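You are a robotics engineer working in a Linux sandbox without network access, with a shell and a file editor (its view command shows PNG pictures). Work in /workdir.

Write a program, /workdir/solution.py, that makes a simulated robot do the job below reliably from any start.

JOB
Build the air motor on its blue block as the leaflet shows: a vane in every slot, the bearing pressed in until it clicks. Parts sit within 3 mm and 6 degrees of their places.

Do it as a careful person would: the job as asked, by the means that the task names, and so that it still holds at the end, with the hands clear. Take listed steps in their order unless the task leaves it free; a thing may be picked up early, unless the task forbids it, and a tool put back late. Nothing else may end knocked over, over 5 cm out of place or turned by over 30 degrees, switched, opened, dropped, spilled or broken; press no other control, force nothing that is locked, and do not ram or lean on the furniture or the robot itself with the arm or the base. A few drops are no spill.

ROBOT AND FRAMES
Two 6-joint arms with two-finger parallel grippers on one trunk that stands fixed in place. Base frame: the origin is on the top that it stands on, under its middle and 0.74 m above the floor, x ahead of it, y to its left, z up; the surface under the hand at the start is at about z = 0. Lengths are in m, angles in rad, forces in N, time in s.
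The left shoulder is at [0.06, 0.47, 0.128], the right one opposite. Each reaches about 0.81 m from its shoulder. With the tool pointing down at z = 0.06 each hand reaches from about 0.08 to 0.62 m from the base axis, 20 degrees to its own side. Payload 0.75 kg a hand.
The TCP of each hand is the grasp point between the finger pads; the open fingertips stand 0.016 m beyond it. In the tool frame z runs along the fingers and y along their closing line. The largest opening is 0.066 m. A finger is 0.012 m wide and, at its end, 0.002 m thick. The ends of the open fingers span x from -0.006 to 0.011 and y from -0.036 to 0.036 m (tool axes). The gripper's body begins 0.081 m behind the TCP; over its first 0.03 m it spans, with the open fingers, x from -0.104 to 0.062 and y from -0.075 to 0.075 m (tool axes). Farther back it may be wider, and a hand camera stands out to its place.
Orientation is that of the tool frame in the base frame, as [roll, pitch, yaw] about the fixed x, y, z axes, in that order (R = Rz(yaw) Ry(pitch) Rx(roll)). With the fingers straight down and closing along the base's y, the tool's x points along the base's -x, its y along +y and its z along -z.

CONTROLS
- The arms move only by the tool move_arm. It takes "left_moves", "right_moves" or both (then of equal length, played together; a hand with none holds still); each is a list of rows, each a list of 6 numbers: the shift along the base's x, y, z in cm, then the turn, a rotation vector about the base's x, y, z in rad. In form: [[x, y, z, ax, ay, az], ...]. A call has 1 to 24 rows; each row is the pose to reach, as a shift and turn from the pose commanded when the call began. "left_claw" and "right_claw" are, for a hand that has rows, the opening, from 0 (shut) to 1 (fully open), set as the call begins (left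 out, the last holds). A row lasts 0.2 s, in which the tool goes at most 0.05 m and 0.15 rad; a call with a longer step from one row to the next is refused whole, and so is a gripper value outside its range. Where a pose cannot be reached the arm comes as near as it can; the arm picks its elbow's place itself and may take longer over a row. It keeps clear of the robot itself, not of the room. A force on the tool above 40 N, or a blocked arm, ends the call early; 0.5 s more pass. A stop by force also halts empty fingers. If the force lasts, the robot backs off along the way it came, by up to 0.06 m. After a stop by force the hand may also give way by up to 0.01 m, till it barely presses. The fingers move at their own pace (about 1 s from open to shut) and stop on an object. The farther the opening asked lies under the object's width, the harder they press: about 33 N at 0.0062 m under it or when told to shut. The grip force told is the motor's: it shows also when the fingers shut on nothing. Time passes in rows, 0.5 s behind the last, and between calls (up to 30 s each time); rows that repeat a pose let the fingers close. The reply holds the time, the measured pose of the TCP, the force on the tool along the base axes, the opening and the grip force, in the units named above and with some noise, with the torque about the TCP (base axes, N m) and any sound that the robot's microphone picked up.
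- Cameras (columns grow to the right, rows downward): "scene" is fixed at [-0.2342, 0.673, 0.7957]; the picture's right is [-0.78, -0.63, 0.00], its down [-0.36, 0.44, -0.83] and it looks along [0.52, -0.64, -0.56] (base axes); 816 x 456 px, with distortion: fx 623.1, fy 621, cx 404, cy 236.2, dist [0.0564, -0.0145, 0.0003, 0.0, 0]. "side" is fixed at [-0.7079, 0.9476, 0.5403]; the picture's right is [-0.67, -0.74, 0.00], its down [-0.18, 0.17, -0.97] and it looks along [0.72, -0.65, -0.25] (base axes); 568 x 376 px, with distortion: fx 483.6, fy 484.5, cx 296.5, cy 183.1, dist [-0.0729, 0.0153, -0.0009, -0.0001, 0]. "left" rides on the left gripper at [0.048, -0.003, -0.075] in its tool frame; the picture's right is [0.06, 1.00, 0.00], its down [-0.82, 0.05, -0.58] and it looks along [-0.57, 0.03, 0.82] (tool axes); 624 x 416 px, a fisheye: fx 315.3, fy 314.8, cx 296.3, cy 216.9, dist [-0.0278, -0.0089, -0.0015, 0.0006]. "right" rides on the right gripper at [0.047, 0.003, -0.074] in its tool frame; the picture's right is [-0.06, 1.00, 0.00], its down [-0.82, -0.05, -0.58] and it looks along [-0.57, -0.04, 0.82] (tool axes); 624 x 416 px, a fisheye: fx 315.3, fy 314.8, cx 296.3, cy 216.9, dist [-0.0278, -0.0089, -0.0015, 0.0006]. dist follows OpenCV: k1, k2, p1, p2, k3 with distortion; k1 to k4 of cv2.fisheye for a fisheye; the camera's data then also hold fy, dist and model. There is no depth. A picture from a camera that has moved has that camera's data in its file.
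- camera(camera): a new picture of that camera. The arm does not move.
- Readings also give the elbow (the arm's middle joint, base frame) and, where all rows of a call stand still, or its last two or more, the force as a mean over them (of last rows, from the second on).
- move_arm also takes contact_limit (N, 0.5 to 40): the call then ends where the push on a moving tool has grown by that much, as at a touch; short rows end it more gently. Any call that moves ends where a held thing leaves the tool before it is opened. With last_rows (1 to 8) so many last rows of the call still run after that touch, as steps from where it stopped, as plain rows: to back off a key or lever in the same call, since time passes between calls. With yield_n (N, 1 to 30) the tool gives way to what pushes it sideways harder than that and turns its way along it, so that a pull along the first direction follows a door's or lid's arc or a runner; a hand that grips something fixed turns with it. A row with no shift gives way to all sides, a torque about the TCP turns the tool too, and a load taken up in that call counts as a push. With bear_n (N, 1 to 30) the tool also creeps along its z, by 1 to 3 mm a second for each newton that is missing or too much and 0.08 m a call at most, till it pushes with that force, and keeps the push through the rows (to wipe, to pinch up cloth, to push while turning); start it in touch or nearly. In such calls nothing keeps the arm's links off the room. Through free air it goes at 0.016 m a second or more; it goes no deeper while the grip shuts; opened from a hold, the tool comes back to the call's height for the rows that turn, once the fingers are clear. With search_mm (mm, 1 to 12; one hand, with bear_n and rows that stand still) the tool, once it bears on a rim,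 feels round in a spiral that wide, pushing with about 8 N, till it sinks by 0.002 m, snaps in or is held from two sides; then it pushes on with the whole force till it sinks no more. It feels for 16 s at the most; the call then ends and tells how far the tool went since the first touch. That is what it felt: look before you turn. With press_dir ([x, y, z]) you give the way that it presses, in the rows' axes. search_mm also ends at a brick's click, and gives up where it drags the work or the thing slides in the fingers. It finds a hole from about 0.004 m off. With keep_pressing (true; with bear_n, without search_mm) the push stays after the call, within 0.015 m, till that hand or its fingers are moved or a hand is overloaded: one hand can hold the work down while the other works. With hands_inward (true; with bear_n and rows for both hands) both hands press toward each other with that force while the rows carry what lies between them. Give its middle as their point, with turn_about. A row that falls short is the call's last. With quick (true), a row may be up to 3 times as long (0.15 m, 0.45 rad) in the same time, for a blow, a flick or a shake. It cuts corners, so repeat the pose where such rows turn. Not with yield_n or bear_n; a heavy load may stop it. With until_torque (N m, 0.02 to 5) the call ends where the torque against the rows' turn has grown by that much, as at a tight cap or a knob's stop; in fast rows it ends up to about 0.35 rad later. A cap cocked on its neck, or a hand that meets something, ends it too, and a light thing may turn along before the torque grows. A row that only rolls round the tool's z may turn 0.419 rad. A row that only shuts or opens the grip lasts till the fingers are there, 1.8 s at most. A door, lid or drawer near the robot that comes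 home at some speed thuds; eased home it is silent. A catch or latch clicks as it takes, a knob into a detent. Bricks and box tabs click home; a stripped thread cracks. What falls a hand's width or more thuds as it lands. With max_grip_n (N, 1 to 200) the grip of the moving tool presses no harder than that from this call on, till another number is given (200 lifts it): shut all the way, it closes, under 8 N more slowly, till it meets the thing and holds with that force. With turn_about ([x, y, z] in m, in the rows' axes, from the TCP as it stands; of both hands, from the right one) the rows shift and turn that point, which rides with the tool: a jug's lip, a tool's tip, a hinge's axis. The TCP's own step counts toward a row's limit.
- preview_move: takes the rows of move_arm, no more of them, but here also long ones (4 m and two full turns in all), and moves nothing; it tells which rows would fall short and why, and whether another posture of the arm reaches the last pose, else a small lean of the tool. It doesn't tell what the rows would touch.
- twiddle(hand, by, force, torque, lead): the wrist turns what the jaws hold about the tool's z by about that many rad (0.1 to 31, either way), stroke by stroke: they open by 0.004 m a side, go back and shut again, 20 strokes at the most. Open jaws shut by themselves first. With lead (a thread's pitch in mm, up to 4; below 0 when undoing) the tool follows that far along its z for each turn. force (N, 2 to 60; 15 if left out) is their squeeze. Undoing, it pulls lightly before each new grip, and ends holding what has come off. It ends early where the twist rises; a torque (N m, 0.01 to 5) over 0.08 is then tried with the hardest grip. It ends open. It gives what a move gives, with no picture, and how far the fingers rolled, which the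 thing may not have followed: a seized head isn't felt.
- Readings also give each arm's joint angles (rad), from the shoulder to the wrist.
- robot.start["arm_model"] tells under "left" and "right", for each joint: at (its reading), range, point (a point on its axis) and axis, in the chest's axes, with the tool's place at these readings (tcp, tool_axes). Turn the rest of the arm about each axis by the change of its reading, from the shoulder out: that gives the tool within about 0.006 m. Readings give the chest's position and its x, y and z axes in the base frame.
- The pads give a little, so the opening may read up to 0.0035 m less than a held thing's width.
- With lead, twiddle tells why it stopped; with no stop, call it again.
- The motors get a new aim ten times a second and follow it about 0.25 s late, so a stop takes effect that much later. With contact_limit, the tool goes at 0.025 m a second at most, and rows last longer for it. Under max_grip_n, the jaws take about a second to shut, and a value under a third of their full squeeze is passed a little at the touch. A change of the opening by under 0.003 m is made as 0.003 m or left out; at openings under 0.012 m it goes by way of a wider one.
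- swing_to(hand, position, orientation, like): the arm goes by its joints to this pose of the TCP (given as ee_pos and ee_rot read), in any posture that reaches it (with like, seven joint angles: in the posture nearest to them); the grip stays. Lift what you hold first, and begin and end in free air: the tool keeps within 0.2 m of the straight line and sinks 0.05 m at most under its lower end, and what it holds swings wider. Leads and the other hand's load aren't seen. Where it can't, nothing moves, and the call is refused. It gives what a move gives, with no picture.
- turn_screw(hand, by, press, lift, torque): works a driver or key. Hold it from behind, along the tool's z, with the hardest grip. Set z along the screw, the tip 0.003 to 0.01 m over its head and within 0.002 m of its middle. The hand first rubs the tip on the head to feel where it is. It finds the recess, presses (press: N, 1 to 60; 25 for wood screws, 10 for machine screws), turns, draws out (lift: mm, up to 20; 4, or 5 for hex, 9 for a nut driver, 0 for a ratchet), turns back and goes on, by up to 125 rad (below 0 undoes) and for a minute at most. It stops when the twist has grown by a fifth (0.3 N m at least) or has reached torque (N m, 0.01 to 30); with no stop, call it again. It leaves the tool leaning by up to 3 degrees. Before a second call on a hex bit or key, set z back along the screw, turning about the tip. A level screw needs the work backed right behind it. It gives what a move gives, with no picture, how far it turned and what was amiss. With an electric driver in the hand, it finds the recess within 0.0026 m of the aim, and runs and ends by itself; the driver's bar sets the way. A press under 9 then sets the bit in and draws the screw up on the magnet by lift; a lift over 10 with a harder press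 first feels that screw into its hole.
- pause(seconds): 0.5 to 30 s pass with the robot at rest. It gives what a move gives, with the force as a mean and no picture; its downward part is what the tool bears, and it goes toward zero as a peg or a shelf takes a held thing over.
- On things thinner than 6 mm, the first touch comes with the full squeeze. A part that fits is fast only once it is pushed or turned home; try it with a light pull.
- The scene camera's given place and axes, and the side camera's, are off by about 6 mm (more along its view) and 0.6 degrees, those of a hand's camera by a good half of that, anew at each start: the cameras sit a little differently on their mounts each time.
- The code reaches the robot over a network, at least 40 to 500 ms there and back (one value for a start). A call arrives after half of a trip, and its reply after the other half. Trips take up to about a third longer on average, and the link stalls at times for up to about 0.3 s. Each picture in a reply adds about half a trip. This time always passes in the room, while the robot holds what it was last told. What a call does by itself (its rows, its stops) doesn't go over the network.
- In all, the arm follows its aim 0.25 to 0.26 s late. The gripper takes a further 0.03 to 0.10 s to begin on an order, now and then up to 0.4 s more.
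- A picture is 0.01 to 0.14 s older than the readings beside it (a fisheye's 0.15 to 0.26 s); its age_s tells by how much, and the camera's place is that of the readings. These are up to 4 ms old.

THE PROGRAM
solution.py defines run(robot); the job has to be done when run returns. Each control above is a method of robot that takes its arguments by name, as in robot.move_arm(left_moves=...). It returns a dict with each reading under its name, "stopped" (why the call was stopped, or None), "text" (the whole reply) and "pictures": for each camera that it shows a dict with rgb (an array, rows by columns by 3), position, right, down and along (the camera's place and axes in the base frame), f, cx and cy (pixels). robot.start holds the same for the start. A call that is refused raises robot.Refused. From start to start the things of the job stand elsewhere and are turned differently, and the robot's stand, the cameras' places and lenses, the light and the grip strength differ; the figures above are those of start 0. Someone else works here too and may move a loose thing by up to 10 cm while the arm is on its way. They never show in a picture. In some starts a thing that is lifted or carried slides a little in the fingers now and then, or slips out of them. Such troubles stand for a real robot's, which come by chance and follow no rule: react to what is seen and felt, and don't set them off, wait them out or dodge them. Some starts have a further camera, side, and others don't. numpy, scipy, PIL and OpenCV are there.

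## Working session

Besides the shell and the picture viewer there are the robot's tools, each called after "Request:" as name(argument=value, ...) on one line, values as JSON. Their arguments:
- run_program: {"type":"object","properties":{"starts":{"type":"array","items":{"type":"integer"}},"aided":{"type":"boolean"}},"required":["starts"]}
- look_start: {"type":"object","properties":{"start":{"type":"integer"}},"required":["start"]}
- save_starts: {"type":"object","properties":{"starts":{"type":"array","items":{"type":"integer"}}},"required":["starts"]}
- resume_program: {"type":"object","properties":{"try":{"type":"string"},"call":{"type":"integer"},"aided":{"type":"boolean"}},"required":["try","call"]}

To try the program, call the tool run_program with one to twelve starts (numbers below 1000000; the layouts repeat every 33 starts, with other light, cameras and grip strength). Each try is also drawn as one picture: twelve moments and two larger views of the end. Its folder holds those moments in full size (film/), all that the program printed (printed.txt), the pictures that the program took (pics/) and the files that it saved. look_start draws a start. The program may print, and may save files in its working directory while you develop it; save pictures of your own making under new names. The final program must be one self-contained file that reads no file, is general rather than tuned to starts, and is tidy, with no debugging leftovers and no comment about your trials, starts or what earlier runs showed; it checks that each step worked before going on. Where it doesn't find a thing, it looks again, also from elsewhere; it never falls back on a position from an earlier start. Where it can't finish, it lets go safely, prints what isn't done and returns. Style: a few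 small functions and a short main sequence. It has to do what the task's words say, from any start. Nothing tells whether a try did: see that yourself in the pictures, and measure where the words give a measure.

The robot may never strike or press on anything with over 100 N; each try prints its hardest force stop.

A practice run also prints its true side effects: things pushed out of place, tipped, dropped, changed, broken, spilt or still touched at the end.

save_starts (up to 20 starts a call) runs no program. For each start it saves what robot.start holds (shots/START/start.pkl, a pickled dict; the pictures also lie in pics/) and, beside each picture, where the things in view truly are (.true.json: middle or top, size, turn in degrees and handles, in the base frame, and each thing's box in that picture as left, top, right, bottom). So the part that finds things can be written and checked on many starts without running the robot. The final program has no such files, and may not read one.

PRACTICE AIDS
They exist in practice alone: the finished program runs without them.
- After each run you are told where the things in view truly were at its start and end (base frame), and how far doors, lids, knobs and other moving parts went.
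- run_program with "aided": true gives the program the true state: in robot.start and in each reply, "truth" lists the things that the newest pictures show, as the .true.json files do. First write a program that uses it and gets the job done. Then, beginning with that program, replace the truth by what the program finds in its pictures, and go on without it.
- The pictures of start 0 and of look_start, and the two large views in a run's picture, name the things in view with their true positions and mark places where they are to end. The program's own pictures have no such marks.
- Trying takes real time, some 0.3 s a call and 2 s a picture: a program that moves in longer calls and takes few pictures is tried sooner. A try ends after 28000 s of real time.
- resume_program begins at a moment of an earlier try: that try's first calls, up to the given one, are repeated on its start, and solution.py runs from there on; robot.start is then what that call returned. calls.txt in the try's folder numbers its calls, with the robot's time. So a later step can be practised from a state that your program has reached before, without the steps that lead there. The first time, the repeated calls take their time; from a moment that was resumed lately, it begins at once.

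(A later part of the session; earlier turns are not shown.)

```bash
cd /workdir && cat src/e_finding.py
```

```text
# ---------------------------------------------------------------- finding things

TABLE = np.array([(-0.2, -0.62), (0.68, 0.4)])
OUTLOOKS = ((0.22, -0.46), (0.37, -0.47), (0.48, -0.33), (0.28, -0.3), (0.11, -0.31), (0.07, -0.18), (0.3, -0.14),
            (0.14, -0.08), (0.11, 0.31), (0.26, 0.29), (0.36, 0.18), (0.3, 0.05), (0.14, 0.17), (-0.06, 0.09))
LEAFLET_BLUES = {0.94: '000000000', 0.81: '000000000', 0.68: '242111100', 0.58: '142212121',
                 0.44: '000000000', 0.29: '000012332', 0.17: '121013332', 0.03: '000000000'}
VIEWS = ((0.17, 0, 0), (0.13, 0, 0.4), (0.12, 0.8, 0), (0.12, -0.8, 0), (0.1, 0.3, -0.2), (0.1, -0.3, 0.2))


def search(picture, thing, area, count=3):
    """The best places (score, pose) for a thing's pattern in an area of the table."""
    pattern, step = np.vstack(thing.pattern), thing.step
    rim = int(np.linalg.norm(pattern[:, :2], axis=1).max() / step) + 2
    xs, ys = [np.arange(low - rim * step, high + rim * step, step) for low, high in np.transpose(area)]
    kinds, kind_of = np.unique(pattern[:, [2, 6, 7, 8]], axis=0, return_inverse=True)
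    falls = []
    for z, *colour in kinds:
        uv = picture.pixels(apply(inverse(picture.eye), np.stack(np.meshgrid(xs, ys, z, indexing='ij'), -1)[:, :, 0]))
        plan = cv2.GaussianBlur(picture.sample(np.log(picture.rgb + 12) @ np.float32(colour), uv), (0, 0), 0.8)
        fall = -np.array(np.gradient(plan)) * cv2.erode(picture.sample(picture.mask, uv), np.ones((5, 5)))
        falls.append(fall / (np.hypot(*fall) + 0.025))
    best = np.full((len(xs) - 2 * rim, len(ys) - 2 * rim), -1.0)
    best_turn = np.zeros(best.shape)
    for turn in thing.turns:
        score = np.zeros(best.shape, np.float32)
        for (x, y, _, tx, ty, *_), kind in zip(placed(spin(turn), pattern).tolist(), kind_of.ravel()):
            i, j = rim + round(x / step), rim + round(y / step)
            fall = falls[kind][:, i:i + best.shape[0], j:j + best.shape[1]]
            score += ty * fall[0] - tx * fall[1]
        best_turn[score > best] = turn
        best = np.maximum(best, score)
    places = []
    for _ in range(count):
        i, j = np.unravel_index(np.argmax(best), best.shape)
        places.append((best[i, j] / len(pattern), flat(xs[i + rim], ys[j + rim], best_turn[i, j])))
        cv2.circle(best, (int(j), int(i)), int(0.03 / step), -1, -1)
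    return places


def around(point, reach):
    return np.clip(point[:2] + np.array([[-reach], [reach]]), *TABLE)


def turn_anew(picture, thing):
    """Turns a thing so that its mark, if it has one, lies where a spot stands out most from an even surround."""
    if thing.mark:
        middle, radius, step = thing.mark
        turns = np.arange(-0.35, 0.35, step) if thing.held else np.arange(0, TURN - 1e-6, step)
        rings = np.vstack([arc(middle, radius * k, ANY, 12) for k in (0.4, 0.9, 1.5)])
        frame = inverse(picture.eye) @ thing.pose
        uv = picture.pixels(np.array([apply(frame @ spin(turn), rings[:, :3]) for turn in turns]))
        colours = np.log(picture.sample(picture.rgb, uv) + 12)
        unlike = np.abs(colours - np.median(colours[:, 24:], 1, keepdims=True)).sum(-1)
        score = unlike[:, :24].mean(1) - 2 * unlike[:, 24:].mean(1) - 9 * (1 - picture.sample(picture.mask, uv).min(1))
        LASTSCORE[:] = [turns, score]  #D
        if score.max() > 0.15 or not thing.held:
            thing.at = thing.at @ spin(turns[np.argmax(score)])
        thing.cov = thing.cov + np.diag([0, 0, 0, 0, 0, 0.02 ** 2])


def reachable(arm, T):
    q = arm.readings_for(T)
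    return bool(np.all((q > LOWEST + [0.08, 0.08, 0.65, 0.08, 0.08, 0.08]) & (q < HIGHEST - 0.05)))


def look_at(arm, point, distance, yaw=0.0, lean=0.0):
    """Points the hand at a place from a distance, past what it holds, leaning outwards or standing off as far as it must."""
    outward, obstacles = bearing_of(point - arm.shoulder), arm.bench.obstacles()
    past = np.array([0.04, 0.12 * np.sign(arm.shoulder[1]), -0.06]) * len(arm.bench.carried)
    for further in (0, 0.04, 0.09, 0.15):
        for more in np.arange(0, 1.05 - lean, 0.1):
            aimed = pose(point) @ spin(outward) @ pose(turn=(0, -more, 0)) @ pointing_down(yaw, lean)
            T = aimed @ pose(past) @ up(-distance - further)
            if reachable(arm, T) and reachable(arm, up(0.025) @ T) and T[2, 3] > 0.12 \
                    and arm.clearance(arm.readings_for(T), obstacles) > 0.035:
                arm.travel(T)
                return True
    return False


def snapshot(*objects):
    return [(item, dict(vars(item))) for item in objects]


def recall(states):
    for item, state in states:
        vars(item).update(state)


def best_guess(arm, picture, things, guesses, least, reaches):
    """Fits the things from each guess at the held or else the lowest one's pose; keeps the best if it beats a least share.

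    A held thing has to fit the better, the farther it would have moved in the fingers.
    """
    thing, before = things[-1 if things[-1].held else 0], snapshot(arm, picture, *things)
    fits, former = [(least, before)], thing.at
    for at in guesses:
        if max(share for share, _ in fits) < 0.9:
            recall(before)
            thing.at = at
            thing.doubt(1 if thing.held else 2)
            arm.look(picture, things, reaches)
            turn_anew(picture, thing)
            arm.look(picture, things, NEAR)
            score = thing.clarity - np.abs(miss(thing.at, former)) @ [0, 0, 10, 0.5, 0] if thing.held else thing.share
            fits.append((score, snapshot(arm, picture, *things)))
    if len(fits) > 1 and (least < 0.9 or not thing.held): print(' guesses', thing.name, [round(f[0], 2) for f in fits])  #D
    best = max(fits, key=first)[1]
    recall(best)
    return best is not before


def facing(thing, at, yaw):
    """A pose or, for a thing that looks alike from both ends, its half turn if that is nearer to a yaw."""
    return at @ spin(np.pi * (thing.turns[-1] < np.pi and abs(wrap(yaw_of(at) - yaw)) > np.pi / 2))


def clear_view(arm):
    """A new picture, masked where the hand holds something."""
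    picture = arm.picture()
    for part in arm.bench.carried:
        picture.blank(part.points)
    return picture


def spot(arm, thing, reach):
    """Seeks a loose thing in a new picture, within reach of where it was."""
    picture, yaw = clear_view(arm), yaw_of(thing.at)
    guesses = [guess for score, at in search(picture, thing, around(thing.at[:3, 3], reach)) if score > 0.25
               for guess in (facing(thing, at, yaw), flat(*at[:2, 3], yaw))]
    before = thing.at  #D
    found = best_guess(arm, picture, arm.bench.stack if thing is arm.bench.block else [thing], guesses, 0.6, NEAR)
    print(' spot', thing.name, found, thing.seen, thing.fitting, (thing.at - before)[:2, 3] * 1e3, off_truth(thing))  #D
    return found


def locate(bench, thing):
    """Finds a loose thing anew: from close by, from further off if it is not there, and at last on the whole table."""
    for distance, reach, yaw in ((0.1, 0.04, 0), (0.22, 0.13, 0), (0.2, 0.13, 1)) if thing.known else ():
        arm = bench.nearest(thing.pose[:3, 3])
        if look_at(arm, apply(thing.pose, [0, 0, 0.03]), distance, yaw) and spot(arm, thing, reach):
            if reach < 0.1 or look_at(arm, apply(thing.pose, [0, 0, 0.03]), 0.1) and spot(arm, thing, 0.02):
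                return
    survey(bench, [thing])


def outlook(bench, point, yaw):
    arm = bench.nearest(point)
    return [(point, clear_view(arm))] if look_at(arm, point, 0.28, yaw, -0.15) else []


def seek(bench, thing, views, yaw):
    """Checks the likeliest places in the views from close by."""
    places, tried = [], []
    for point, picture in views:
        for other in bench.things:
            if other.known and other.parent is None and other not in bench.stack[:-2]:
                picture.blank(other.points)
        places += search(picture, thing, around(point, 0.27))
    print('seek', thing.name, [(int(s * 100), near_truth(thing, at)) for s, at in sorted(places, key=lambda place: -place[0])[:5]])  #D
    for _, at in sorted(places, key=lambda place: -place[0]):
        if len(tried) < 4 and all(np.linalg.norm((at - other)[:2, 3]) > 0.02 for other in tried):
            tried.append(at)
            arm, guess = bench.nearest(at[:3, 3]), facing(thing, at, yaw)
            if look_at(arm, apply(at, [0, 0, 0.03]), 0.1) and spot(arm, thing.put(None, guess, LYING), 0.025):
                return
    thing.put(None, None, LYING)


def survey(bench, things):
    """Looks over the whole table for the things, and once more with the hands turned."""
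    before, yaws = snapshot(*things), [yaw_of(thing.pose) if thing.known else 0 for thing in things]
    for thing in things:
        thing.put(None, None, LYING)
    for yaw in (0, 0.9):
        views = [view for x, y in OUTLOOKS for view in outlook(bench, np.array([x, y, 0]), yaw)]
        checkpoint('views%d' % DEV['calls'], dict(bench=bench, views=small(views)))  #D
        for thing, former in zip(things, yaws):
            if not thing.known:
                seek(bench, thing, views, former)
            for fallen in thing.fallen:
                if not thing.known:
                    seek(bench, fallen, views, former)
                    thing.put(fallen, fallen.laid, np.zeros(6))
        if all(thing.known for thing in things):
            return
    lost = [(thing, state) for thing, state in before if not thing.known]
    recall(lost)
    raise Trouble('the ' + ' and the '.join(thing.name for thing, _ in lost) + ' cannot be found')


def calibrate(arm, block):
    """Learns the arm's joint offsets and its camera's seat from several views of the block and of the fingers."""
    fingers = Thing('fingers', lambda eye: fingers_outline(arm.opening)).put(arm, np.eye(4), np.zeros(6))
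    cov = np.diag(np.array([20, 4, 15, 30, 30, 60, 2, 8, 3, 3, 6, 6, 6, 6, 20, 20, 0.1, 1, 1, 100]) ** 2 * 1e-6)
    arm.errors, good = np.zeros(14), 0
    for view in VIEWS:
        if not look_at(arm, apply(block.pose, [0, 0, 0.034]), *view):
            continue
        picture = arm.picture(False)
        if not good:
            block.at = search(picture, block, around(block.pose[:3, 3], 0.12))[0][1]
        x, after, counts = adjust(
            picture, [block, fingers],
            lambda x: arm.frames([block, fingers], arm.errors + x[:14], x[20:], np.append(x[14:20], np.zeros(6))),
            block_diag(cov, np.eye(6) * 0.0012 ** 2), WIDE)
        print('calibrate', counts, np.round((arm.errors + x[:14]) * 1e3).astype(int))  #D
        if counts[0][1] > max(60, 0.72 * counts[0][0]):
            arm.errors, block.at, cov, good = arm.errors + x[:14], block.shifted(x[14:20]), after[:20, :20], good + 1
            picture.eye = arm.eye_at(arm.hand_at(arm.joints + x[20:], arm.errors), arm.errors)
            turn_anew(picture, block)
    return block.put(None, block.at, LYING).at if good > 3 else None


def agree(arms, places):
    """Turns each arm's zero about its shoulder so that both find the block at the same place."""
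    swings = [[*np.cross([0, 0, 1], at[:3, 3] - arm.shoulder)[:2], 0.3] for arm, at in zip(arms, places)]
    apart = [*(places[1] - places[0])[:2, 3], 0.3 * wrap(yaw_of(inverse(places[0]) @ places[1]), np.pi), 0, 0]
    turns = np.linalg.lstsq(np.vstack([np.transpose(swings) * [1, -1], 0.1 * np.eye(2)]), apart, rcond=None)[0]
    for arm, turn in zip(arms, turns):
        arm.errors[0] += turn


def search_leaflet(picture, turn):
    """The best place (likeness, pose) for the leaflet's blue drawings on white paper, if it is turned that way."""
    spots = np.array(list(product(*[np.arange(low, high, 0.01) for low, high in TABLE.T], [0])))
    points = spots[:, None] + apply(spin(turn), leaflet_rows(225, LEAFLET_BLUES, 9)[:, :3])
    uv = picture.pixels(apply(inverse(picture.eye), points))
    blues = picture.sample(cv2.GaussianBlur(np.log(picture.rgb + 12) @ np.float32(BLUE), (0, 0), 6), uv)
    seen, printed = picture.sample(picture.mask, uv) + 1e-6, np.array(list(''.join(LEAFLET_BLUES.values())), float)
    a, b = [seen * (shade - np.mean(seen * shade, 1)[:, None] / seen.mean(1)[:, None]) for shade in (blues, printed)]
    likeness = np.mean(a * b, 1) / ((a.std(1) + 0.005) * printed.std())
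    return likeness.max(), pose(spots[np.argmax(likeness)]) @ spin(turn)


def spot_leaflet(leaflet, picture):
    """Takes the leaflet's place from a picture that shows it clearly; tells whether this one does."""
    likeness, at = max(map(partial(search_leaflet, picture), leaflet.turns), key=first)
    print('leaflet', round(likeness, 2), near_truth(leaflet, at))  #D
    return likeness > 0.68 and leaflet.put(None, at, LYING).known


def find_leaflet(bench):
    """Finds the leaflet from high above, so that the arms keep clear of it."""
    for (x, y), arm in product(((0.42, 0.14), (0.33, 0.1), (0.45, 0.25)), bench.arms):
        point = np.array([x, y * np.sign(arm.shoulder[1]), 0])
        if look_at(arm, point, 0.56, 0, 0.6) and spot_leaflet(bench.leaflet, arm.picture()):
            break
    if not bench.leaflet.known:
        raise Trouble('the leaflet cannot be found')


def overview(bench):
    """Finds the block and the leaflet roughly with the scene camera, before and after the arms make way."""
    places = []
    for _ in range(2):
        scene = Picture(bench.robot.camera(camera='scene')['pictures']['scene'])
        places += search(scene, bench.block, TABLE)
        bench.block.put(None, max(places, key=first)[1], LYING)
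        spot_leaflet(bench.leaflet, scene)
        print('overview', off_truth(bench.block))  #D
        for arm in bench.arms:
            arm.park()
    if not bench.leaflet.known:
        find_leaflet(bench)


def get_bearings(bench):
    """Calibrates both arms on the block, and then measures the block and the leaflet anew."""
    block = bench.block
    arms = sorted(bench.arms, key=lambda arm: -np.linalg.norm(arm.shoulder - block.pose[:3, 3]))
    places = [calibrate(arm, block) for arm in arms]
    if any(at is None for at in places):
        survey(bench, [block])
        raise Trouble('the block cannot be measured')
    agree(arms, places)
    block.mark = None
    locate(bench, block)
    find_leaflet(bench)
    print('leaflet', off_truth(bench.leaflet))  #D


def find_parts(bench):
    survey(bench, [thing for thing in bench.loose if not thing.known])
```

```bash
cd /workdir && sed -n 1,340p src/f_steps.py
```

```text
# ---------------------------------------------------------------- planning

def strain(arm, T, obstacles, openings=(0, OPEN)):
    """How awkward it is to work at a hand pose and above it; infinite without reach or room."""
    postures = np.array([arm.readings_for(up(height) @ T) for height in (0, 0.035, 0.07)])
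    play = np.minimum(postures - LOWEST, HIGHEST - postures)
    if not np.all(play > 0.04):
        return np.inf
    room = min(arm.clearance(q, obstacles, openings) for q in postures[::2])
    headroom = arm.clearance(arm.above(postures[1], CRUISING), obstacles)
    stretch, twist, lean = np.maximum(1.3 - postures[:, 2], 0), postures[0, [3, 5]], np.pi - tilt_of(T)
    cost = np.mean(0.6 / play) + 2 * stretch @ stretch + 0.05 * twist @ twist + 1.25 * lean ** 2
    cost += sum(np.abs(q - postures[0]).max() < 0.12 for q in arm.mishaps)
    return np.inf if room < 0.001 else cost + 0.002 / room + 0.002 / max(headroom, 0.001)


def seat_strain(arm, part, seat, grip, obstacles):
    """The strain of setting a part on a seat.

    A seat or pin hole off the motor's axis is best looked at from outside. The cylinder's hole belongs nearly between
    the fingers, where a push on it cannot swing the cylinder.
    """
    outward, T = (seat @ (PIN_HOME if part.mark else np.eye(4)) - arm.bench.block.pose)[:2, 3], seat @ grip
    best = 0.008 if part is arm.bench.cylinder else np.linalg.norm(outward)
    askew = abs(outward @ T[:2, 0] - best) * (np.linalg.norm(outward) < 0.03)
    return strain(arm, T, obstacles, (part.width, part.width + 0.012)) + 50 * askew


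def stood_up(T, angle):
    """The pose of a rotor that lay at T and is raised by an angle, with its short end just over the table."""
    T = T @ up(0.034) @ pose(turn=(0, -angle, 0)) @ up(-0.034)
    return up(0.001 - apply(T, [(0.02, 0, 0.0123), (0.005, 0, 0)])[:, 2].min()) @ T


def ways(bench, part, start, seats):
    """The ways (cost, arm, grip, seat's number) to move a part from the start to one of the seats."""
    obstacles, slender = bench.obstacles(part), 0 < part.width < 0.005
    starts, leans, sides = [start], np.arange(0.15 if slender else -0.3, 0.91, 0.15), part.sides
    if part.lying:
        leans, sides = np.arange(-1.1, 1.11, 0.1), sides[::12]
        if part is bench.rotor and tilt_of(seats[0]) < 1:
            starts += [stood_up(start, angle) for angle in (np.pi / 4, np.pi / 2)]
    for arm, lean, side in product(bench.arms, leans, sides):
        grip = up(part.hold + 0.003 * abs(lean)) @ side @ pointing_down(0, lean) @ inverse(TIPS)
        cost = max(strain(arm, T @ grip, obstacles, (part.width, part.opening)) for T in starts)
        for k, seat in enumerate(seats if cost < np.inf else []):
            yield cost + seat_strain(arm, part, seat, grip, obstacles), arm, grip, k


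def least_cost(bench, part, start, seats):
    return min(map(first, ways(bench, part, start, seats)), default=np.inf)


def handiest(part, seats):
    """The number of the seat on which a held part is set most easily, or else which it gets nearest to."""
    cost = partial(seat_strain, part.parent, part, grip=inverse(part.at), obstacles=part.parent.bench.obstacles())
    return np.argmin([sum(min(cost(up(short) @ seat), 100) for short in (0, 0.005, 0.012)) for seat in seats])


def plan(bench, part, seats):
    """The arm and the grip with which a part is moved most easily."""
    for cost, arm, grip, _ in sorted(ways(bench, part, part.pose, seats), key=first):
        if cost < np.inf and arm.admits(part.pose @ grip):
            print('plan', part.name, arm.side, round(cost, 2), 'lean', round(np.pi - tilt_of(grip), 2), arm.readings_for(part.pose @ grip), arm.readings_for(seats[_] @ grip))  #D
            return arm, grip
    raise OutOfReach(f'the {part.name} is out of reach')


def free_spot(part, arm, like):
    """A pose on the table with room for a part, in easy reach of an arm and turned towards it like the given pose."""
    spots = np.array(list(product(np.arange(0.1, 0.5, 0.01), np.arange(-0.4, 0.41, 0.01))))
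    costs = 5 * np.maximum(0.075 - KDTree(arm.bench.obstacles(part)[:, :2]).query(spots)[0], 0)
    for shoulder in (arm.shoulder, arm.bench.nearest(part.pose[:3, 3]).shoulder):
        costs += (np.linalg.norm(spots - shoulder[:2], axis=1) - 0.36) ** 2
    best = spots[np.argmin(costs)]
    return flat(*best, yaw_of(like) + bearing_of(best - arm.shoulder[:2]) - bearing_of(like[:3, 3] - arm.shoulder))


# ---------------------------------------------------------------- keeping things in sight

SLIDES = ((0, 0), (0.006, 0), (0.012, 0), (0, 0.15), (0, -0.15), (0, 0.33), (0, -0.33))


def miss(now, wanted):
    """Sideways and upward distance, tilt and turn between two poses of a thing."""
    d = inverse(wanted) @ now
    return np.array([*d[:3, 3], tilt_of(d), yaw_of(d)])


def slid(part, turns=(0,)):
    """The poses that a held part may have slid, swung or turned to."""
    return [part.shifted([0, 0, 0, 0, swing, 0]) @ flat(0, 0, turn, -slide) for slide, swing in SLIDES for turn in turns]


def look_around(arm, picture, things):
    """Measures things that may stand a little off their place."""
    base, former, fits = things[0], things[0].at, []
    for thing in things:
        thing.doubt(3 if thing is base else 0 if thing.found or thing.held else 1)
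    for x, y in product(range(-15, 16, 5), repeat=2):
        base.at = flat(x * MM, y * MM, 0) @ former
        arm.fit(picture, things, WIDE[2:])
        fits.append((sum(thing.fitting for thing in things) - np.hypot(x, y), base.at))
    base.at = max(fits, key=first)[1]
    return arm.look(picture, things, WIDE[2:])


def track(arm, things):
    """Measures things that are about where they were; allows for more if they do not fit."""
    picture = arm.picture()
    for part in arm.bench.carried:
        if not arm.holds(part):
            raise Trouble(f'the {part.name} has slipped from the fingers')
    standing = [thing for thing in things if not thing.held]
    for thing in standing:
        thing.doubt(0.2)
    if not (arm.look(picture, things, NEAR) or look_around(arm, picture, things)):
        print('lost sight', [(t.name, t.seen, t.fitting) for t in things])  #D
        raise Trouble('the ' + ' and the '.join(thing.name for thing in standing if not thing.found) + ' cannot be seen')
    return picture


def measure_held(arm, things, turns=(0,)):
    """Measures how the last of the things sits in the fingers."""
    part, picture = things[-1], track(arm, things)
    if part.mark:
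        turn_anew(picture, part)
        arm.look(picture, things, NEAR)
    best_guess(arm, picture, things, slid(part, turns), part.clarity + 0.08, WIDE[1:])
    if not part.found:
        raise Trouble(f'the {part.name} cannot be seen in the fingers')


def check_held(arm, picture, things):
    """Makes sure that the last of the things still sits in the fingers as it was measured."""
    part, seat, before = things[-1], things[-1].at, snapshot(arm, *things)
    best_guess(arm, picture, things, slid(part), part.clarity + 0.35, WIDE[1:])
    steady = part.found and np.all(np.abs(miss(part.at, seat)) < [0.0006, 0.0005, 0.0012, 0.02, 0.02])
    recall(before)
    if not steady:
        raise Slid(f'the {part.name} has slid in the fingers')


def side_views(arm, T, thing):
    """Hand poses at the height and turn of T from which the camera sees a thing's top past the fingers, the easier first."""
    top, eye = apply(thing.pose, [0, 0, thing.height]), arm.eye_at(T, arm.errors)[:3, 3]
    rays = [T[:3, :3] @ [-0.21, side, 1] for side in (0.4, -0.4)]
    views = [pose(top - eye - ray * (top - eye)[2] / ray[2]) @ T for ray in rays]
    strains = [strain(arm, view, arm.bench.obstacles()) for view in views]
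    return [views[k] for k in np.argsort(strains) if strains[k] < np.inf] or [T]


# ---------------------------------------------------------------- handling

PIN_HOME = pose((0, 0.0247, 0.0153))
NUDGES = np.array([(0, 0), (0, 0), (0.7, 0), (-0.7, 0), (0, 0.6), (0, -0.6), (1.4, 0), (-1.4, 0)])


def settle(arm, things, wanted, point, tolerance):
    """Looks and comes down anew till the hand is at wanted(); the tolerance holds for a frame that rides with it."""
    for k in range(8):
        picture = track(arm, things)
        if things[-1].held:
            check_held(arm, picture, things)
        off = miss(arm.pose @ point(), wanted() @ point())
        print(' settle', things[-1].name, np.round(off * 1e3, 1), [(t.seen, t.fitting) for t in things])  #D
        if np.all(np.abs(off) < np.array(tolerance) * MM * (1 + 0.05 * k ** 2 + 0.1 * k)):
            return
        arm.learn(np.clip(1 / (k + 0.15), 0.3, 1))
        arm.approach(wanted())
    raise Trouble('the hand does not settle')


def reach_for(arm, part, grip):
    """Brings the open fingers down round a part."""
    things = [thing for thing in (part.parent, None if part.lying else part) if thing]
    things = arm.bench.stack if part in arm.bench.stack else things
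    clear = part.points[:, 2].max() - (part.pose @ grip @ TIPS)[2, 3] + 0.01
    arm.grip(part.opening)
    arm.travel(up(clear + 0.012) @ part.pose @ grip)
    settle(arm, things, lambda: up(clear) @ part.pose @ grip, lambda: inverse(grip) @ up(part.hold), (1, 1, 3, 20, 20))
    for height in (0.006, 0):
        arm.learn(GENTLY)
        arm.straight(up(height) @ part.pose @ grip)
    track(arm, things)
    print(' round', miss(arm.pose @ inverse(grip) @ up(part.hold), part.pose @ up(part.hold)) * 1e3, [(t.seen, t.fitting) for t in things])  #D


def grasp(arm, part, grip):
    reach_for(arm, part, grip)
    arm.grip(0)
    print(' width', arm.opening, arm.reply[arm.side + '_grip_force'])  #D
    if not arm.holds(part):
        raise Trouble(f'the fingers missed the {part.name}')


def take_hold(bench, part, goal):
    """Grips a thing so that it can be moved to the goal without lifting it; returns the arm and the grip."""
    arm, grip = plan(bench, part, [goal])
    grasp(arm, part, grip)
    return arm, inverse(part.pose) @ arm.pose


def stand_up(arm, part):
    """Raises a lying rotor by its shaft while the table bears its other end."""
    start = part.pose
    for angles in np.linspace(0, np.pi / 2, 20).reshape(4, 5):
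        arm.learn(GENTLY)
        arm.follow([arm.readings_for(stood_up(start, angle) @ inverse(part.at)) for angle in angles])
        print(' stand', miss(part.pose, stood_up(start, angles[-1])) * 1e3, arm.reply[arm.side + '_ft_force'], arm.opening, held_truth(part))  #D


def pick(arm, part, grip):
    """Lifts a part out; the closing fingers draw it to their middle."""
    grasp(arm, part, grip)
    lying, off = part.lying, inverse(TIPS) @ inverse(arm.pose) @ part.pose @ grip @ TIPS
    rolls = part.name != 'vane' and not lying
    seat = TIPS @ pose(off[:3, 3] * [1, 0, 1], turn_of(off) * [0, 1, rolls]) @ inverse(grip @ TIPS)
    part.put(arm, seat, SLIDING * [0.5, 0.5, 0.2, 0.5, 0.3, 0.5])
    if lying and part is arm.bench.rotor:
        stand_up(arm, part)
    arm.rise(0.075 if part in arm.bench.stack else 0.04)
    arm.bench.stack = [thing for thing in arm.bench.stack if thing is not part]
    if not (lying and part.mark):
        measure_held(arm, [part], SLOTS / 6 if lying else (0,))
    print(' held', part.seen, part.fitting, miss(part.at, seat) * 1e3, held_truth(part))  #D


def peek(arm, part, place):
    """From beside the motor, measures how the part sits in the fingers and, if it has a pin hole, how the pin leans."""
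    bench = arm.bench
    if part is bench.cylinder:
        bench.pin.put(bench.block, bench.pin.at, STANDING)
    target, count = (bench.pin, 2) if part.mark else (bench.stack[-1], 1)
    for view in side_views(arm, place @ inverse(part.at), target)[:count]:
        arm.travel(view)
        part.doubt(0.2)
        before = part.at  #D
        measure_held(arm, bench.stack + [part])
        print(' peek', part.name, part.seen, part.fitting, miss(part.at, before) * 1e3, held_truth(part), (bench.pin.seen, bench.pin.fitting, apply(bench.pin.at, [0, 0, .068]) * 1e3) if part.mark else '')  #D
    part.put(arm, part.at, np.zeros(6))


def lower(arm, things, place, stops, enough):
    """Lowers the last of the things from stop to stop, taking aim at each; fails if it is held up or swings too early."""
    part, free = things[-1], arm.push
    for height in [*stops, stops[-1], stops[-1]]:
        arm.learn(GENTLY)
        arm.straight(place(height) @ inverse(part.at), 0.002)
        track(arm, things)
        short = miss(part.pose, place(height))[2]
        print(' lower', part.name, round(height * 1e3, 1), np.round(miss(part.pose, place(height)) * 1e3, 1), np.round(arm.push - free, 1), [(t.seen, t.fitting) for t in things], held_truth(part))  #D
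        held_up = arm.push - free > 6 and short > 0.001 or part.drums and not part.found and height > 0.002
        if held_up or height == stops[-1] and height + short < enough:
            break
    return height + short < enough


def along_pin(pin, level):
    """The lean for a part whose bottom is at a level: the pin's own till its hole has caught the pin, then less and less."""
    top, foot = apply(pin.at, [0, 0, pin.height]), apply(PIN_HOME, [0, 0, 0.012])
    share = np.clip((level - top[2] + 0.016) / 0.009, 0, 1)
    return pose(foot, share * np.cross([0, 0, 1], top - foot) / (top - foot)[2]) @ pose(-foot)


def insert(arm, part, parent, homes, stops, tolerance):
    """Takes aim at the first stop and lowers the part through the others; draws back and aims anew where it sticks.

    Returns the home that it went to.
    """
    bench, stops, misses = arm.bench, np.array(stops) * MM, 0
    seats = [up(max(stops[-1], 0)) @ parent.pose @ home for home in homes]
    stack_top = max(thing.pose[2, 3] + thing.height for thing in bench.stack)
    things = [thing for thing in bench.stack if not (part.mark and thing is bench.pin)] + [part]

    def place(height):
        lean = along_pin(bench.pin, home[2, 3] + height) if part.mark else np.eye(4)
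        return pose([*(NUDGES[misses % len(NUDGES)] @ arm.pose[:2, :2].T * MM), 0]) @ parent.pose @ lean @ up(height) @ home

    home = homes[handiest(part, seats)]
    for _ in NUDGES:
        peek(arm, part, place(max(stops[0] + 0.02, stack_top + 0.02 - (parent.pose @ home)[2, 3])))
        home = homes[handiest(part, seats)]
        arm.travel(place(stops[0] + 0.01) @ inverse(part.at))
        with suppress(Slid):
            settle(arm, things, lambda: place(stops[0]) @ inverse(part.at), lambda: part.at, tolerance)
            if lower(arm, things, place, stops[1:], max(stops[-1], 0) + tolerance[2] * MM):
                return home
            misses += 1
        print(' AGAIN')  #D
        arm.rise(stops[0] + 0.015 - miss(part.pose, place(0))[2])
    raise Trouble(f'the {part.name} does not go in')


def push_home(arm, things, goal, most):
    """Pushes the hand straight down till it stalls at goal(), with up to most newtons; tells the height it got to."""
    lag, load, height = arm.lag, 0, (arm.pose - goal())[2, 3]
    for _ in range(28):
        arm.learn(0.6)
        arm.straight(up(height - 0.0012) @ goal(), 0.002, load=load)
        track(arm, things)
        before, height = height, (arm.pose - goal())[2, 3]
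        print(' push', load, (apply(arm.pose, TIPS[:3, 3]) - apply(goal(), TIPS[:3, 3])) * 1e3, turn_of(arm.pose @ inverse(goal())) * 1e3, arm.reply[arm.side + '_ft_force'], np.round((arm.lag - lag) * 1e3), [m for m in in_motor() if 'pin' in m])  #D
        load += 2.5 * (before - height < 0.0007)
        if load > most or height < -0.003 or height < 0.001 and before - height < 0.0006 and load > 7:
            break
    arm.lag = lag
    for _ in range(2):
        arm.straight(up(height) @ goal())
        track(arm, things)
        arm.learn(0.6)
        print(' eased', (apply(arm.pose, TIPS[:3, 3]) - apply(goal(), TIPS[:3, 3])) * 1e3, turn_of(arm.pose @ inverse(goal())) * 1e3, arm.reply[arm.side + '_ft_force'], [m for m in in_motor() if 'pin' in m])  #D
    return height


def sink(arm, part, grip, height):
    """Takes a part on down from a height as far as the fingers have room, so that it falls the least."""
    way = [arm.readings_for(up(level) @ part.pose @ grip) for level in np.arange(height, 0, -0.0012)]
    room = partial(arm.clearance, obstacles=arm.bench.obstacles(part), openings=(part.width, part.width + 0.012))
    arm.learn(GENTLY)
    arm.follow(list(takewhile(lambda q: room(q) > 0.0015, way)))
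    print(' sunk', miss(arm.pose @ inverse(grip), part.pose) * 1e3, round(yaw_of(part.at) - bearing_of(part.at[:3, 3]), 1), round(np.degrees(wrap(bearing_of((part.parent.at @ part.at)[:3, 3]) - np.pi / 2))), round(bearing_of(part.at[:3, 3]) / SIXTH), arm.reply[arm.side + '_ft_force'])  #D


def let_go(arm, part):
    arm.grip(part.width + 0.012)
    arm.rise(0.045)
    arm.grip(OPEN)


def set_down(arm, part, spot):
    arm.travel(up(0.02) @ spot @ inverse(part.at))
    for height in (0.01, 0.003, -0.002, -0.002):
        arm.learn(GENTLY)
        arm.straight(up(height) @ spot @ inverse(part.at), 0.002)
        print(' down', miss(part.pose, spot) * 1e3, arm.push, held_truth(part))  #D
    let_go(arm, part.put(None, spot, LYING))


def carry_to(bench, part, spots):
```

```bash
cd /workdir && sed -n 340,680p src/f_steps.py; head -12 src/d_arm.py
```

```text
def carry_to(bench, part, spots):
    """Moves a part to the handiest of some spots on the table."""
    arm, grip = plan(bench, part, spots)
    pick(arm, part, grip)
    set_down(arm, part, spots[handiest(part, spots)])
    locate(bench, part)


def relay(bench, part, seats):
    """Moves a part to a free spot first, if it can be set on a seat much more easily from there."""
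    worth = least_cost(bench, part, part.pose, seats) - (0.7 if part.mark else 1.7)
    options = [[free_spot(part, arm, seat) for seat in seats] for arm in bench.arms if worth > 1]
    costs = [0.2 * least_cost(bench, part, part.pose, spots) + least_cost(bench, part, spots[0], seats) for spots in options]
    print(' relay', part.name, np.array(costs), round(worth, 2), [spots[0][:2, 3] for spots in options])  #D
    if min(costs, default=np.inf) < worth:
        carry_to(bench, part, options[np.argmin(costs)])


def swing_round(bench, part, seats):
    """Turns a lying part on the table if it cannot be stood up as it lies."""
    def turned(angle):
        return part.parent.pose @ spin(angle) @ part.at

    def cost(angle):
        there = turned(angle)
        return 0.3 * abs(angle) + least_cost(bench, part, there, seats) + 0.2 * least_cost(bench, part, part.pose, [there])

    if least_cost(bench, part, part.pose, seats) == np.inf:
        turn = min((0.7, -0.7, 1.4, -1.4, 2.1, -2.1), key=cost)
        print(' swing', turn)  #D
        arm, grip = take_hold(bench, part, turned(turn))
        arm.follow([arm.readings_for(up(0.001) @ turned(angle) @ grip) for angle in np.linspace(0, turn, 20)])
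        part.parent.put(None, part.parent.pose @ spin(turn), LYING)
        let_go(arm, part)
        locate(bench, part.parent)


def set_upright(bench, part):
    """Stands a part that has fallen over on a free spot."""
    spots = [free_spot(part, arm, bench.block.pose @ spin(yaw)) for arm in bench.arms for yaw in ALL_ROUND[::2]]
    swing_round(bench, part, spots)
    carry_to(bench, part, spots)


def draw_out(bench, thing):
    """Slides a thing that stands too close to the robot a little towards the block, past its neighbours."""
    others = KDTree(bench.obstacles(thing)[:, :2])
    shifts = [pose(apply(spin(way), [0.03, 0, 0])) for way in ALL_ROUND]
    goal = min(shifts, key=lambda shift: np.linalg.norm((shift @ thing.pose - bench.block.pose)[:2, 3])
               - 20 * min(others.query(apply(shift, thing.points)[:, :2])[0].min(), 0.012)) @ thing.pose
    arm, grip = take_hold(bench, thing, goal)
    bench.movable.remove(thing)
    arm.straight(up(0.002) @ goal @ grip)
    let_go(arm, thing.put(None, goal, LYING))
    locate(bench, thing)


def fetch(bench, part, seats):
    if part.lying and (part.mark or least_cost(bench, part, part.pose, seats) == np.inf):
        set_upright(bench, part)
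    if part.parent is None:
        relay(bench, part, seats)
    try:
        arm, grip = plan(bench, part, seats)
    except OutOfReach:
        if part.base not in bench.movable:
            raise
        draw_out(bench, part.base)
        arm, grip = plan(bench, part, seats)
    pick(arm, part, grip)


def install(bench, part, parent, homes, stops, tolerance):
    """Moves a part to the handiest of its homes on the parent; returns the arm and the grip that still hold it."""
    locate(bench, bench.block if part.held else part.base)
    if not part.held:
        fetch(bench, part, [up(max(stops[-1], 0) * MM) @ parent.pose @ home for home in homes])
    home = insert(part.parent, part, parent, homes, stops, tolerance)
    arm, grip = part.parent, inverse(part.at)
    part.put(parent, home, LYING * [0.6, 0.6, 5, 1, 1, 1])
    return arm, grip


def confirm(arm, part, proud=0.0):
    """Lets go of a part and checks from two sides that it has stayed where it was set; it may stand a little proud."""
    let_go(arm, part)
    spread = min(proud or 0.002, 0.003)
    home, part.at = part.at, part.at @ up(spread / 2)
    part.cov[2, 2] += spread ** 2
    if part not in arm.bench.stack:
        arm.bench.stack.append(part)
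    track(arm, arm.bench.stack)
    arm.travel(side_views(arm, arm.pose, part)[0])
    track(arm, arm.bench.stack)
    print(' placed', part.name, miss(part.at, home) * 1e3, [(t.seen, t.fitting) for t in arm.bench.stack], in_motor())  #D
    if np.any(np.abs(miss(part.at, home)) > [0.0025, 0.0025, 0.002 + proud, 0.09, 0.09 if part.mark else TURN]):
        raise Trouble(f'the {part.name} does not sit in its place')
    if not proud:
        part.at = up(home[2, 3] - part.at[2, 3]) @ part.at


# ---------------------------------------------------------------- the rotor's slots

STEPS_ROUND = np.array([0, 1, -1, 2, -2, 3, -3])


def find_slots(arm):
    """Measures how the rotor is turned by the six dark slots in its face."""
    rotor, picture, ring = arm.bench.rotor, track(arm, arm.bench.stack), arc((0, 0, 56), 15, ANY, 120)[:, :3]
    light = picture.sample(picture.rgb, picture.pixels(apply(inverse(picture.eye) @ rotor.pose, [ring])))[0] @ STEEL
    print(' slots', np.degrees(np.angle(-light @ np.exp(6j * bearing_of(ring.T))) / 6).round(1), (abs(light @ np.exp(6j * bearing_of(ring.T))) / light.sum()).round(2))  #D
    rotor.at = rotor.at @ spin(np.angle(-light @ np.exp(6j * bearing_of(ring.T))) / 6)
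    rotor.doubt(0.5)
    arm.look(picture, arm.bench.stack)


def turn_rotor(bench, angle):
    """Turns the rotor by its shaft through about the angle, to where the pin stands between two slots."""
    rotor = bench.rotor
    angle -= wrap(yaw_of(rotor.at) + angle, SIXTH)
    arm, grip = take_hold(bench, rotor, rotor.pose @ spin(angle))
    arm.learn(GENTLY)
    arm.follow([arm.readings_for(rotor.pose @ spin(turn) @ grip) for turn in np.linspace(0, angle, 9)])
    print(' turned', round(angle, 2), miss(arm.pose @ inverse(grip), rotor.pose @ spin(angle)) * 1e3, arm.reply[arm.side + '_ft_force'])  #D
    rotor.put(bench.block, rotor.at @ spin(angle), LYING * [0.6, 0.6, 5, 1, 1, 4])
    let_go(arm, rotor)
    find_slots(arm)
    print(' rotor yaw', round(np.degrees(wrap(yaw_of(rotor.at), SIXTH)), 1), in_motor())  #D


def turn_by_slots(bench, steps):
    for _ in range(abs(steps)):
        turn_rotor(bench, np.sign(steps) * SIXTH)


def vane_ends(arm):
    """View by view, how far from the rotor's axis the brown of a vane reaches in each slot; zero if there is none."""
    rotor, radii = arm.bench.rotor, np.arange(0.014, 0.026, 0.0004)
    for yaw in (None, 0.9, -0.9):
        if yaw is None or look_at(arm, apply(rotor.pose, [0, 0, 0.056]), 0.09, yaw):
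            picture = track(arm, arm.bench.stack)
            frame = inverse(picture.eye) @ rotor.pose
            lines = [apply(frame @ flat(0, 0, slot, 0.0545), np.outer(radii, [1, 0, 0])) for slot in SLOTS]
            brown = picture.sample(picture.rgb, picture.pixels(np.array(lines))) @ [1, -1.2, 0]
            print(' ends', np.max(radii * (brown > max(9, 0.5 * brown.max())), 1) * 1e3 - 5.5, brown.max().round(), in_motor()[-1])  #D
            yield np.max(radii * (brown > max(9, 0.5 * brown.max())), 1)


def bring_slot_round(bench, vane, homes):
    """Turns the rotor till a free home is in reach, best the way round that leaves the first vanes near the pin."""
    seats = [up(0.029) @ bench.rotor.pose @ home for home in VANE_HOMES]
    costs = np.full(len(seats), np.inf)
    for cost, _, _, k in ways(bench, vane, vane.pose, seats):
        costs[k] = min(costs[k], cost)
    print(' slot costs', costs, homes)  #D
    way = 1 if apply(inverse(bench.block.pose), bench.nearest(bench.holder.pose[:3, 3]).shoulder)[0] < 0 else -1
    turn_by_slots(bench, min(way * STEPS_ROUND, key=lambda steps: np.roll(costs, -2 * steps)[homes].min() > costs.min() + 5))


def farthest_end(ends, bearings, steps):
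    """How far the vanes will reach after some sixths of a turn: they creep outwards, but not past the bore's wall."""
    for k in range(1, abs(steps) + 1):
        ends = np.minimum(ends + 0.0009, 0.0235 - 0.003 * np.sin(bearings + np.sign(steps) * k * SIXTH))
    return ends.max()


# ---------------------------------------------------------------- the steps of the leaflet

VANE_HOMES = [spin(slot) @ flat(0.0137, 0, half, 0.011) for slot in SLOTS for half in (0, np.pi)]


def set_pin(bench):
    """Starts the pin in its tight hole, as far as the grip on it allows; one that stands askew is taken anew."""
    pin, block = bench.pin, bench.block
    if pin.parent is block:
        arm, grip = take_hold(bench, pin, pin.pose)
    else:
        homes = [PIN_HOME @ spin(yaw) for yaw in ALL_ROUND[::2]]
        arm, grip = install(bench, pin, block, homes, (20, 12.4), (0.5, 0.5, 2.8, 20, 100))
    home = PIN_HOME @ spin(yaw_of(pin.at))
    height = push_home(arm, [block], lambda: block.pose @ home @ grip, 10)
    if height > 0.013:
        pin.put(arm, inverse(grip), SLIDING)
        raise Trouble('the pin does not enter its hole')
    pin.put(block, up(max(height, 0)) @ home, STANDING)
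    confirm(arm, pin, max(0.008 - height, 0.0005))


def set_cylinder(bench):
    top = (bench.pin.at[2, 3] + bench.pin.height - 0.031) / MM
    stops = (*(top + np.array([6.5, -2, -7, -11, -16, -24])), 22, 9, 2, -3)
    arm, _ = install(bench, bench.cylinder, bench.block, [up(0.031)], stops, (0.4, 0.4, 2, 15, 10))
    bench.pin.put(bench.block, up(bench.pin.at[2, 3] - PIN_HOME[2, 3]) @ PIN_HOME, STANDING / 4)
    confirm(arm, bench.cylinder)


def press_pin(bench):
    """Pushes the pin to the bottom of its hole with the shut fingertips, now that the cylinder guides it."""
    pin = bench.pin
    pin.width, pin.hold, pin.opening = 0, pin.height + 0.004, 0
    locate(bench, bench.block)
    arm, grip = plan(bench, pin, [pin.pose])
    lowest = TIPS[:3, 3] + [np.clip(0.001 - 0.015 * grip[2, 0], -0.0045, 0.0045), 0, 0.004]
    grip = pose([0, 0, pin.height] - apply(grip, lowest)) @ grip
    for tolerance in (0.0012, 0.0018, 0.0025):
        reach_for(arm, pin, grip)
        height = push_home(arm, [bench.block, bench.cylinder], lambda: bench.block.pose @ PIN_HOME @ grip, 30)
        arm.rise(0.045)
        print(' pressed pin', height, in_motor())  #D
        if abs(height + 0.0004) < tolerance:
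            pin.put(bench.block, PIN_HOME, STANDING / 4)
            return arm.grip(OPEN)
    raise Trouble('the pin does not go home')


def set_rotor(bench):
    rotor = bench.rotor
    homes = [flat(0, 0, yaw, 0.0203) for yaw in (ALL_ROUND if rotor.lying or rotor.held else SLOTS)]
    arm, _ = install(bench, rotor, bench.block, homes, (60, 49, 40, 28, 16, 9, 2, -3), (1, 1, 6, 20, 20))
    confirm(arm, rotor)


def square_rotor(bench):
    """Turns the rotor so that the pin stands between two slots."""
    locate(bench, bench.block)
    find_slots(bench.nearest(bench.block.pose[:3, 3]))
    if abs(wrap(yaw_of(bench.rotor.at), SIXTH)) > 0.06:
        turn_rotor(bench, 0)


def set_vane(bench):
    vane = next(vane for vane in bench.vanes if vane.parent is not bench.rotor)
    taken = [other.at for other in bench.vanes if other.parent is bench.rotor]
    free = [k for k, home in enumerate(VANE_HOMES) if all(np.linalg.norm((at - home)[:2, 3]) > 0.008 for at in taken)]
    if not vane.known:
        raise Trouble('a vane has missed its slot')
    if not vane.held:
        bring_slot_round(bench, vane, free)
    arm, grip = install(bench, vane, bench.rotor, [VANE_HOMES[k] for k in free], (49, 41, 34, 29), (0.7, 0.45, 3, 20, 20))
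    vane.at = pose(-0.045 * vane.at[:3, 3] * [1, 1, 0]) @ vane.at
    sink(arm, vane, grip, 0.029)
    let_go(arm, vane)
    if not any(ends[round(bearing_of(vane.at[:3, 3]) / SIXTH)] for ends in vane_ends(arm)):
        vane.put(None, None, LYING)
        raise Trouble('a vane has missed its slot')


def check_vanes(bench):
    """Looks for a vane in every slot; one that has crept far out is turned to where the wall pushes it back."""
    locate(bench, bench.block)
    views = np.array(list(vane_ends(bench.nearest(bench.block.pose[:3, 3]))))
    if not views.any(0).all():
        raise Trouble('a slot is empty')
    reach = partial(farthest_end, np.where(views > 0, views, 1).min(0), yaw_of(bench.rotor.at) + SLOTS)
    turn_by_slots(bench, min(STEPS_ROUND, key=lambda steps: max(reach(steps) + 0.0003 * abs(steps), 0.0221)))
    square_rotor(bench)


def set_plate(bench):
    stops = (32, 23, 16, 11, 7, 3, -3)
    arm, _ = install(bench, bench.plate, bench.block, [up(0.0753)], stops, (0.7, 0.7, 2.5, 15, 10))
    confirm(arm, bench.plate)


def set_bearing(bench):
    homes = [flat(0, 0, yaw, 0.085) for yaw in ALL_ROUND[::2]]
    arm, _ = install(bench, bench.bearing, bench.block, homes, (22, 13, 7, 3), (0.6, 0.6, 3, 20, 100))
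    confirm(arm, bench.bearing, 0.004)


def press_bearing(bench):
    """Presses the bearing down with the fingertips astride the shaft, harder each time, till it snaps in."""
    rotor = bench.rotor
    rotor.hold, rotor.opening = 0.081, 0.019
    locate(bench, bench.block)
    arm, grip = plan(bench, rotor, [rotor.pose])
    reach_for(arm, rotor, grip)
    for force in (6, 12, 18, 24, 30):
        arm.send([arm.command] * 10, bear_n=force, press_dir=[0, 0, -1])
        print(' press', force, miss(arm.pose @ inverse(grip), rotor.pose) * 1e3, arm.reply[arm.side + '_ft_force'], arm.reply.get('heard'))  #D
        if re.search('snap|click', str(arm.reply.get('heard'))):
            return let_go(arm, rotor)
    raise Trouble('the bearing does not click')


# ---------------------------------------------------------------- the job

STEPS = (overview, get_bearings, find_parts, set_pin, set_cylinder, press_pin, set_rotor, square_rotor, *[set_vane] * 6,
         check_vanes, set_plate, set_bearing, press_bearing)
MISHAPS = (Trouble, ValueError, LookupError, cv2.error)


def back_off(bench):
    """After a mishap, lifts the hands clear; what has slipped out is to be sought below the hand."""
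    for part in bench.carried:
        if not part.parent.holds(part):
            part.put(None, flat(*part.pose[:2, 3], 0), LYING)
    for arm in bench.arms:
        if not bench.carried:
            arm.grip(arm.opening + 0.012)
        if arm.pose[2, 3] < 0.15:
            arm.mishaps.append(arm.joints)
            with suppress(Trouble):
                arm.rise(0.07)
        if not bench.carried:
            arm.grip(OPEN)


def attempt(bench, step):
    for tries_left in (3, 2, 1, 0):
        try:
            return step(bench)
        except MISHAPS as trouble:  #D
            print('TROUBLE', step.__name__, trouble); film(bench)  #D
            back_off(bench)  #D
            if not tries_left or DEV.get('fragile'): raise  #D
        except MISHAPS:
            back_off(bench)
            if not tries_left:
                raise


def run(robot):
    bench = Bench(robot)
    for done, step in enumerate(STEPS):
        try:
            attempt(bench, step)
        except MISHAPS as trouble:
            print(f'Stopped, as {trouble}. Not done:', ', '.join(step.__name__.replace('_', ' ') for step in STEPS[done:]))
            break
    for part in bench.carried:
        with suppress(Trouble):
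            set_down(part.parent, part, free_spot(part, part.parent, part.pose))
    for arm in bench.arms:
        arm.park()
# ---------------------------------------------------------------- the arms

WIDE, NEAR, FINE = (30, 20, 12, 8, 4, 2.5, 2.5), (10, 6, 4, 2.5, 2.5), (5, 3, 2.5)
OPEN = 0.066
FRICTION, LAG = np.array([[3, 15, 10, 3, 5, 5], [0, -2, 14, 0, 0, 0]]) * 1e-3
STIFFNESS = np.array([45, 230, 230, 20, 45, 10])
GENTLY = np.array([0.3, 0.7, 0.7, 0.3, 0.7, 0.3])
CRUISING, LEVELS = 0.2, np.arange(0.05, 0.36, 0.03)
BODY = np.array([[(-24, -80, -120), (28, 80, -76)], [(-115, -22, -170), (0, 22, -76)], [(-40, -40, -240), (40, 40, -76)],
                 [(30, -30, -150), (67, 30, -62)]]) * MM
```

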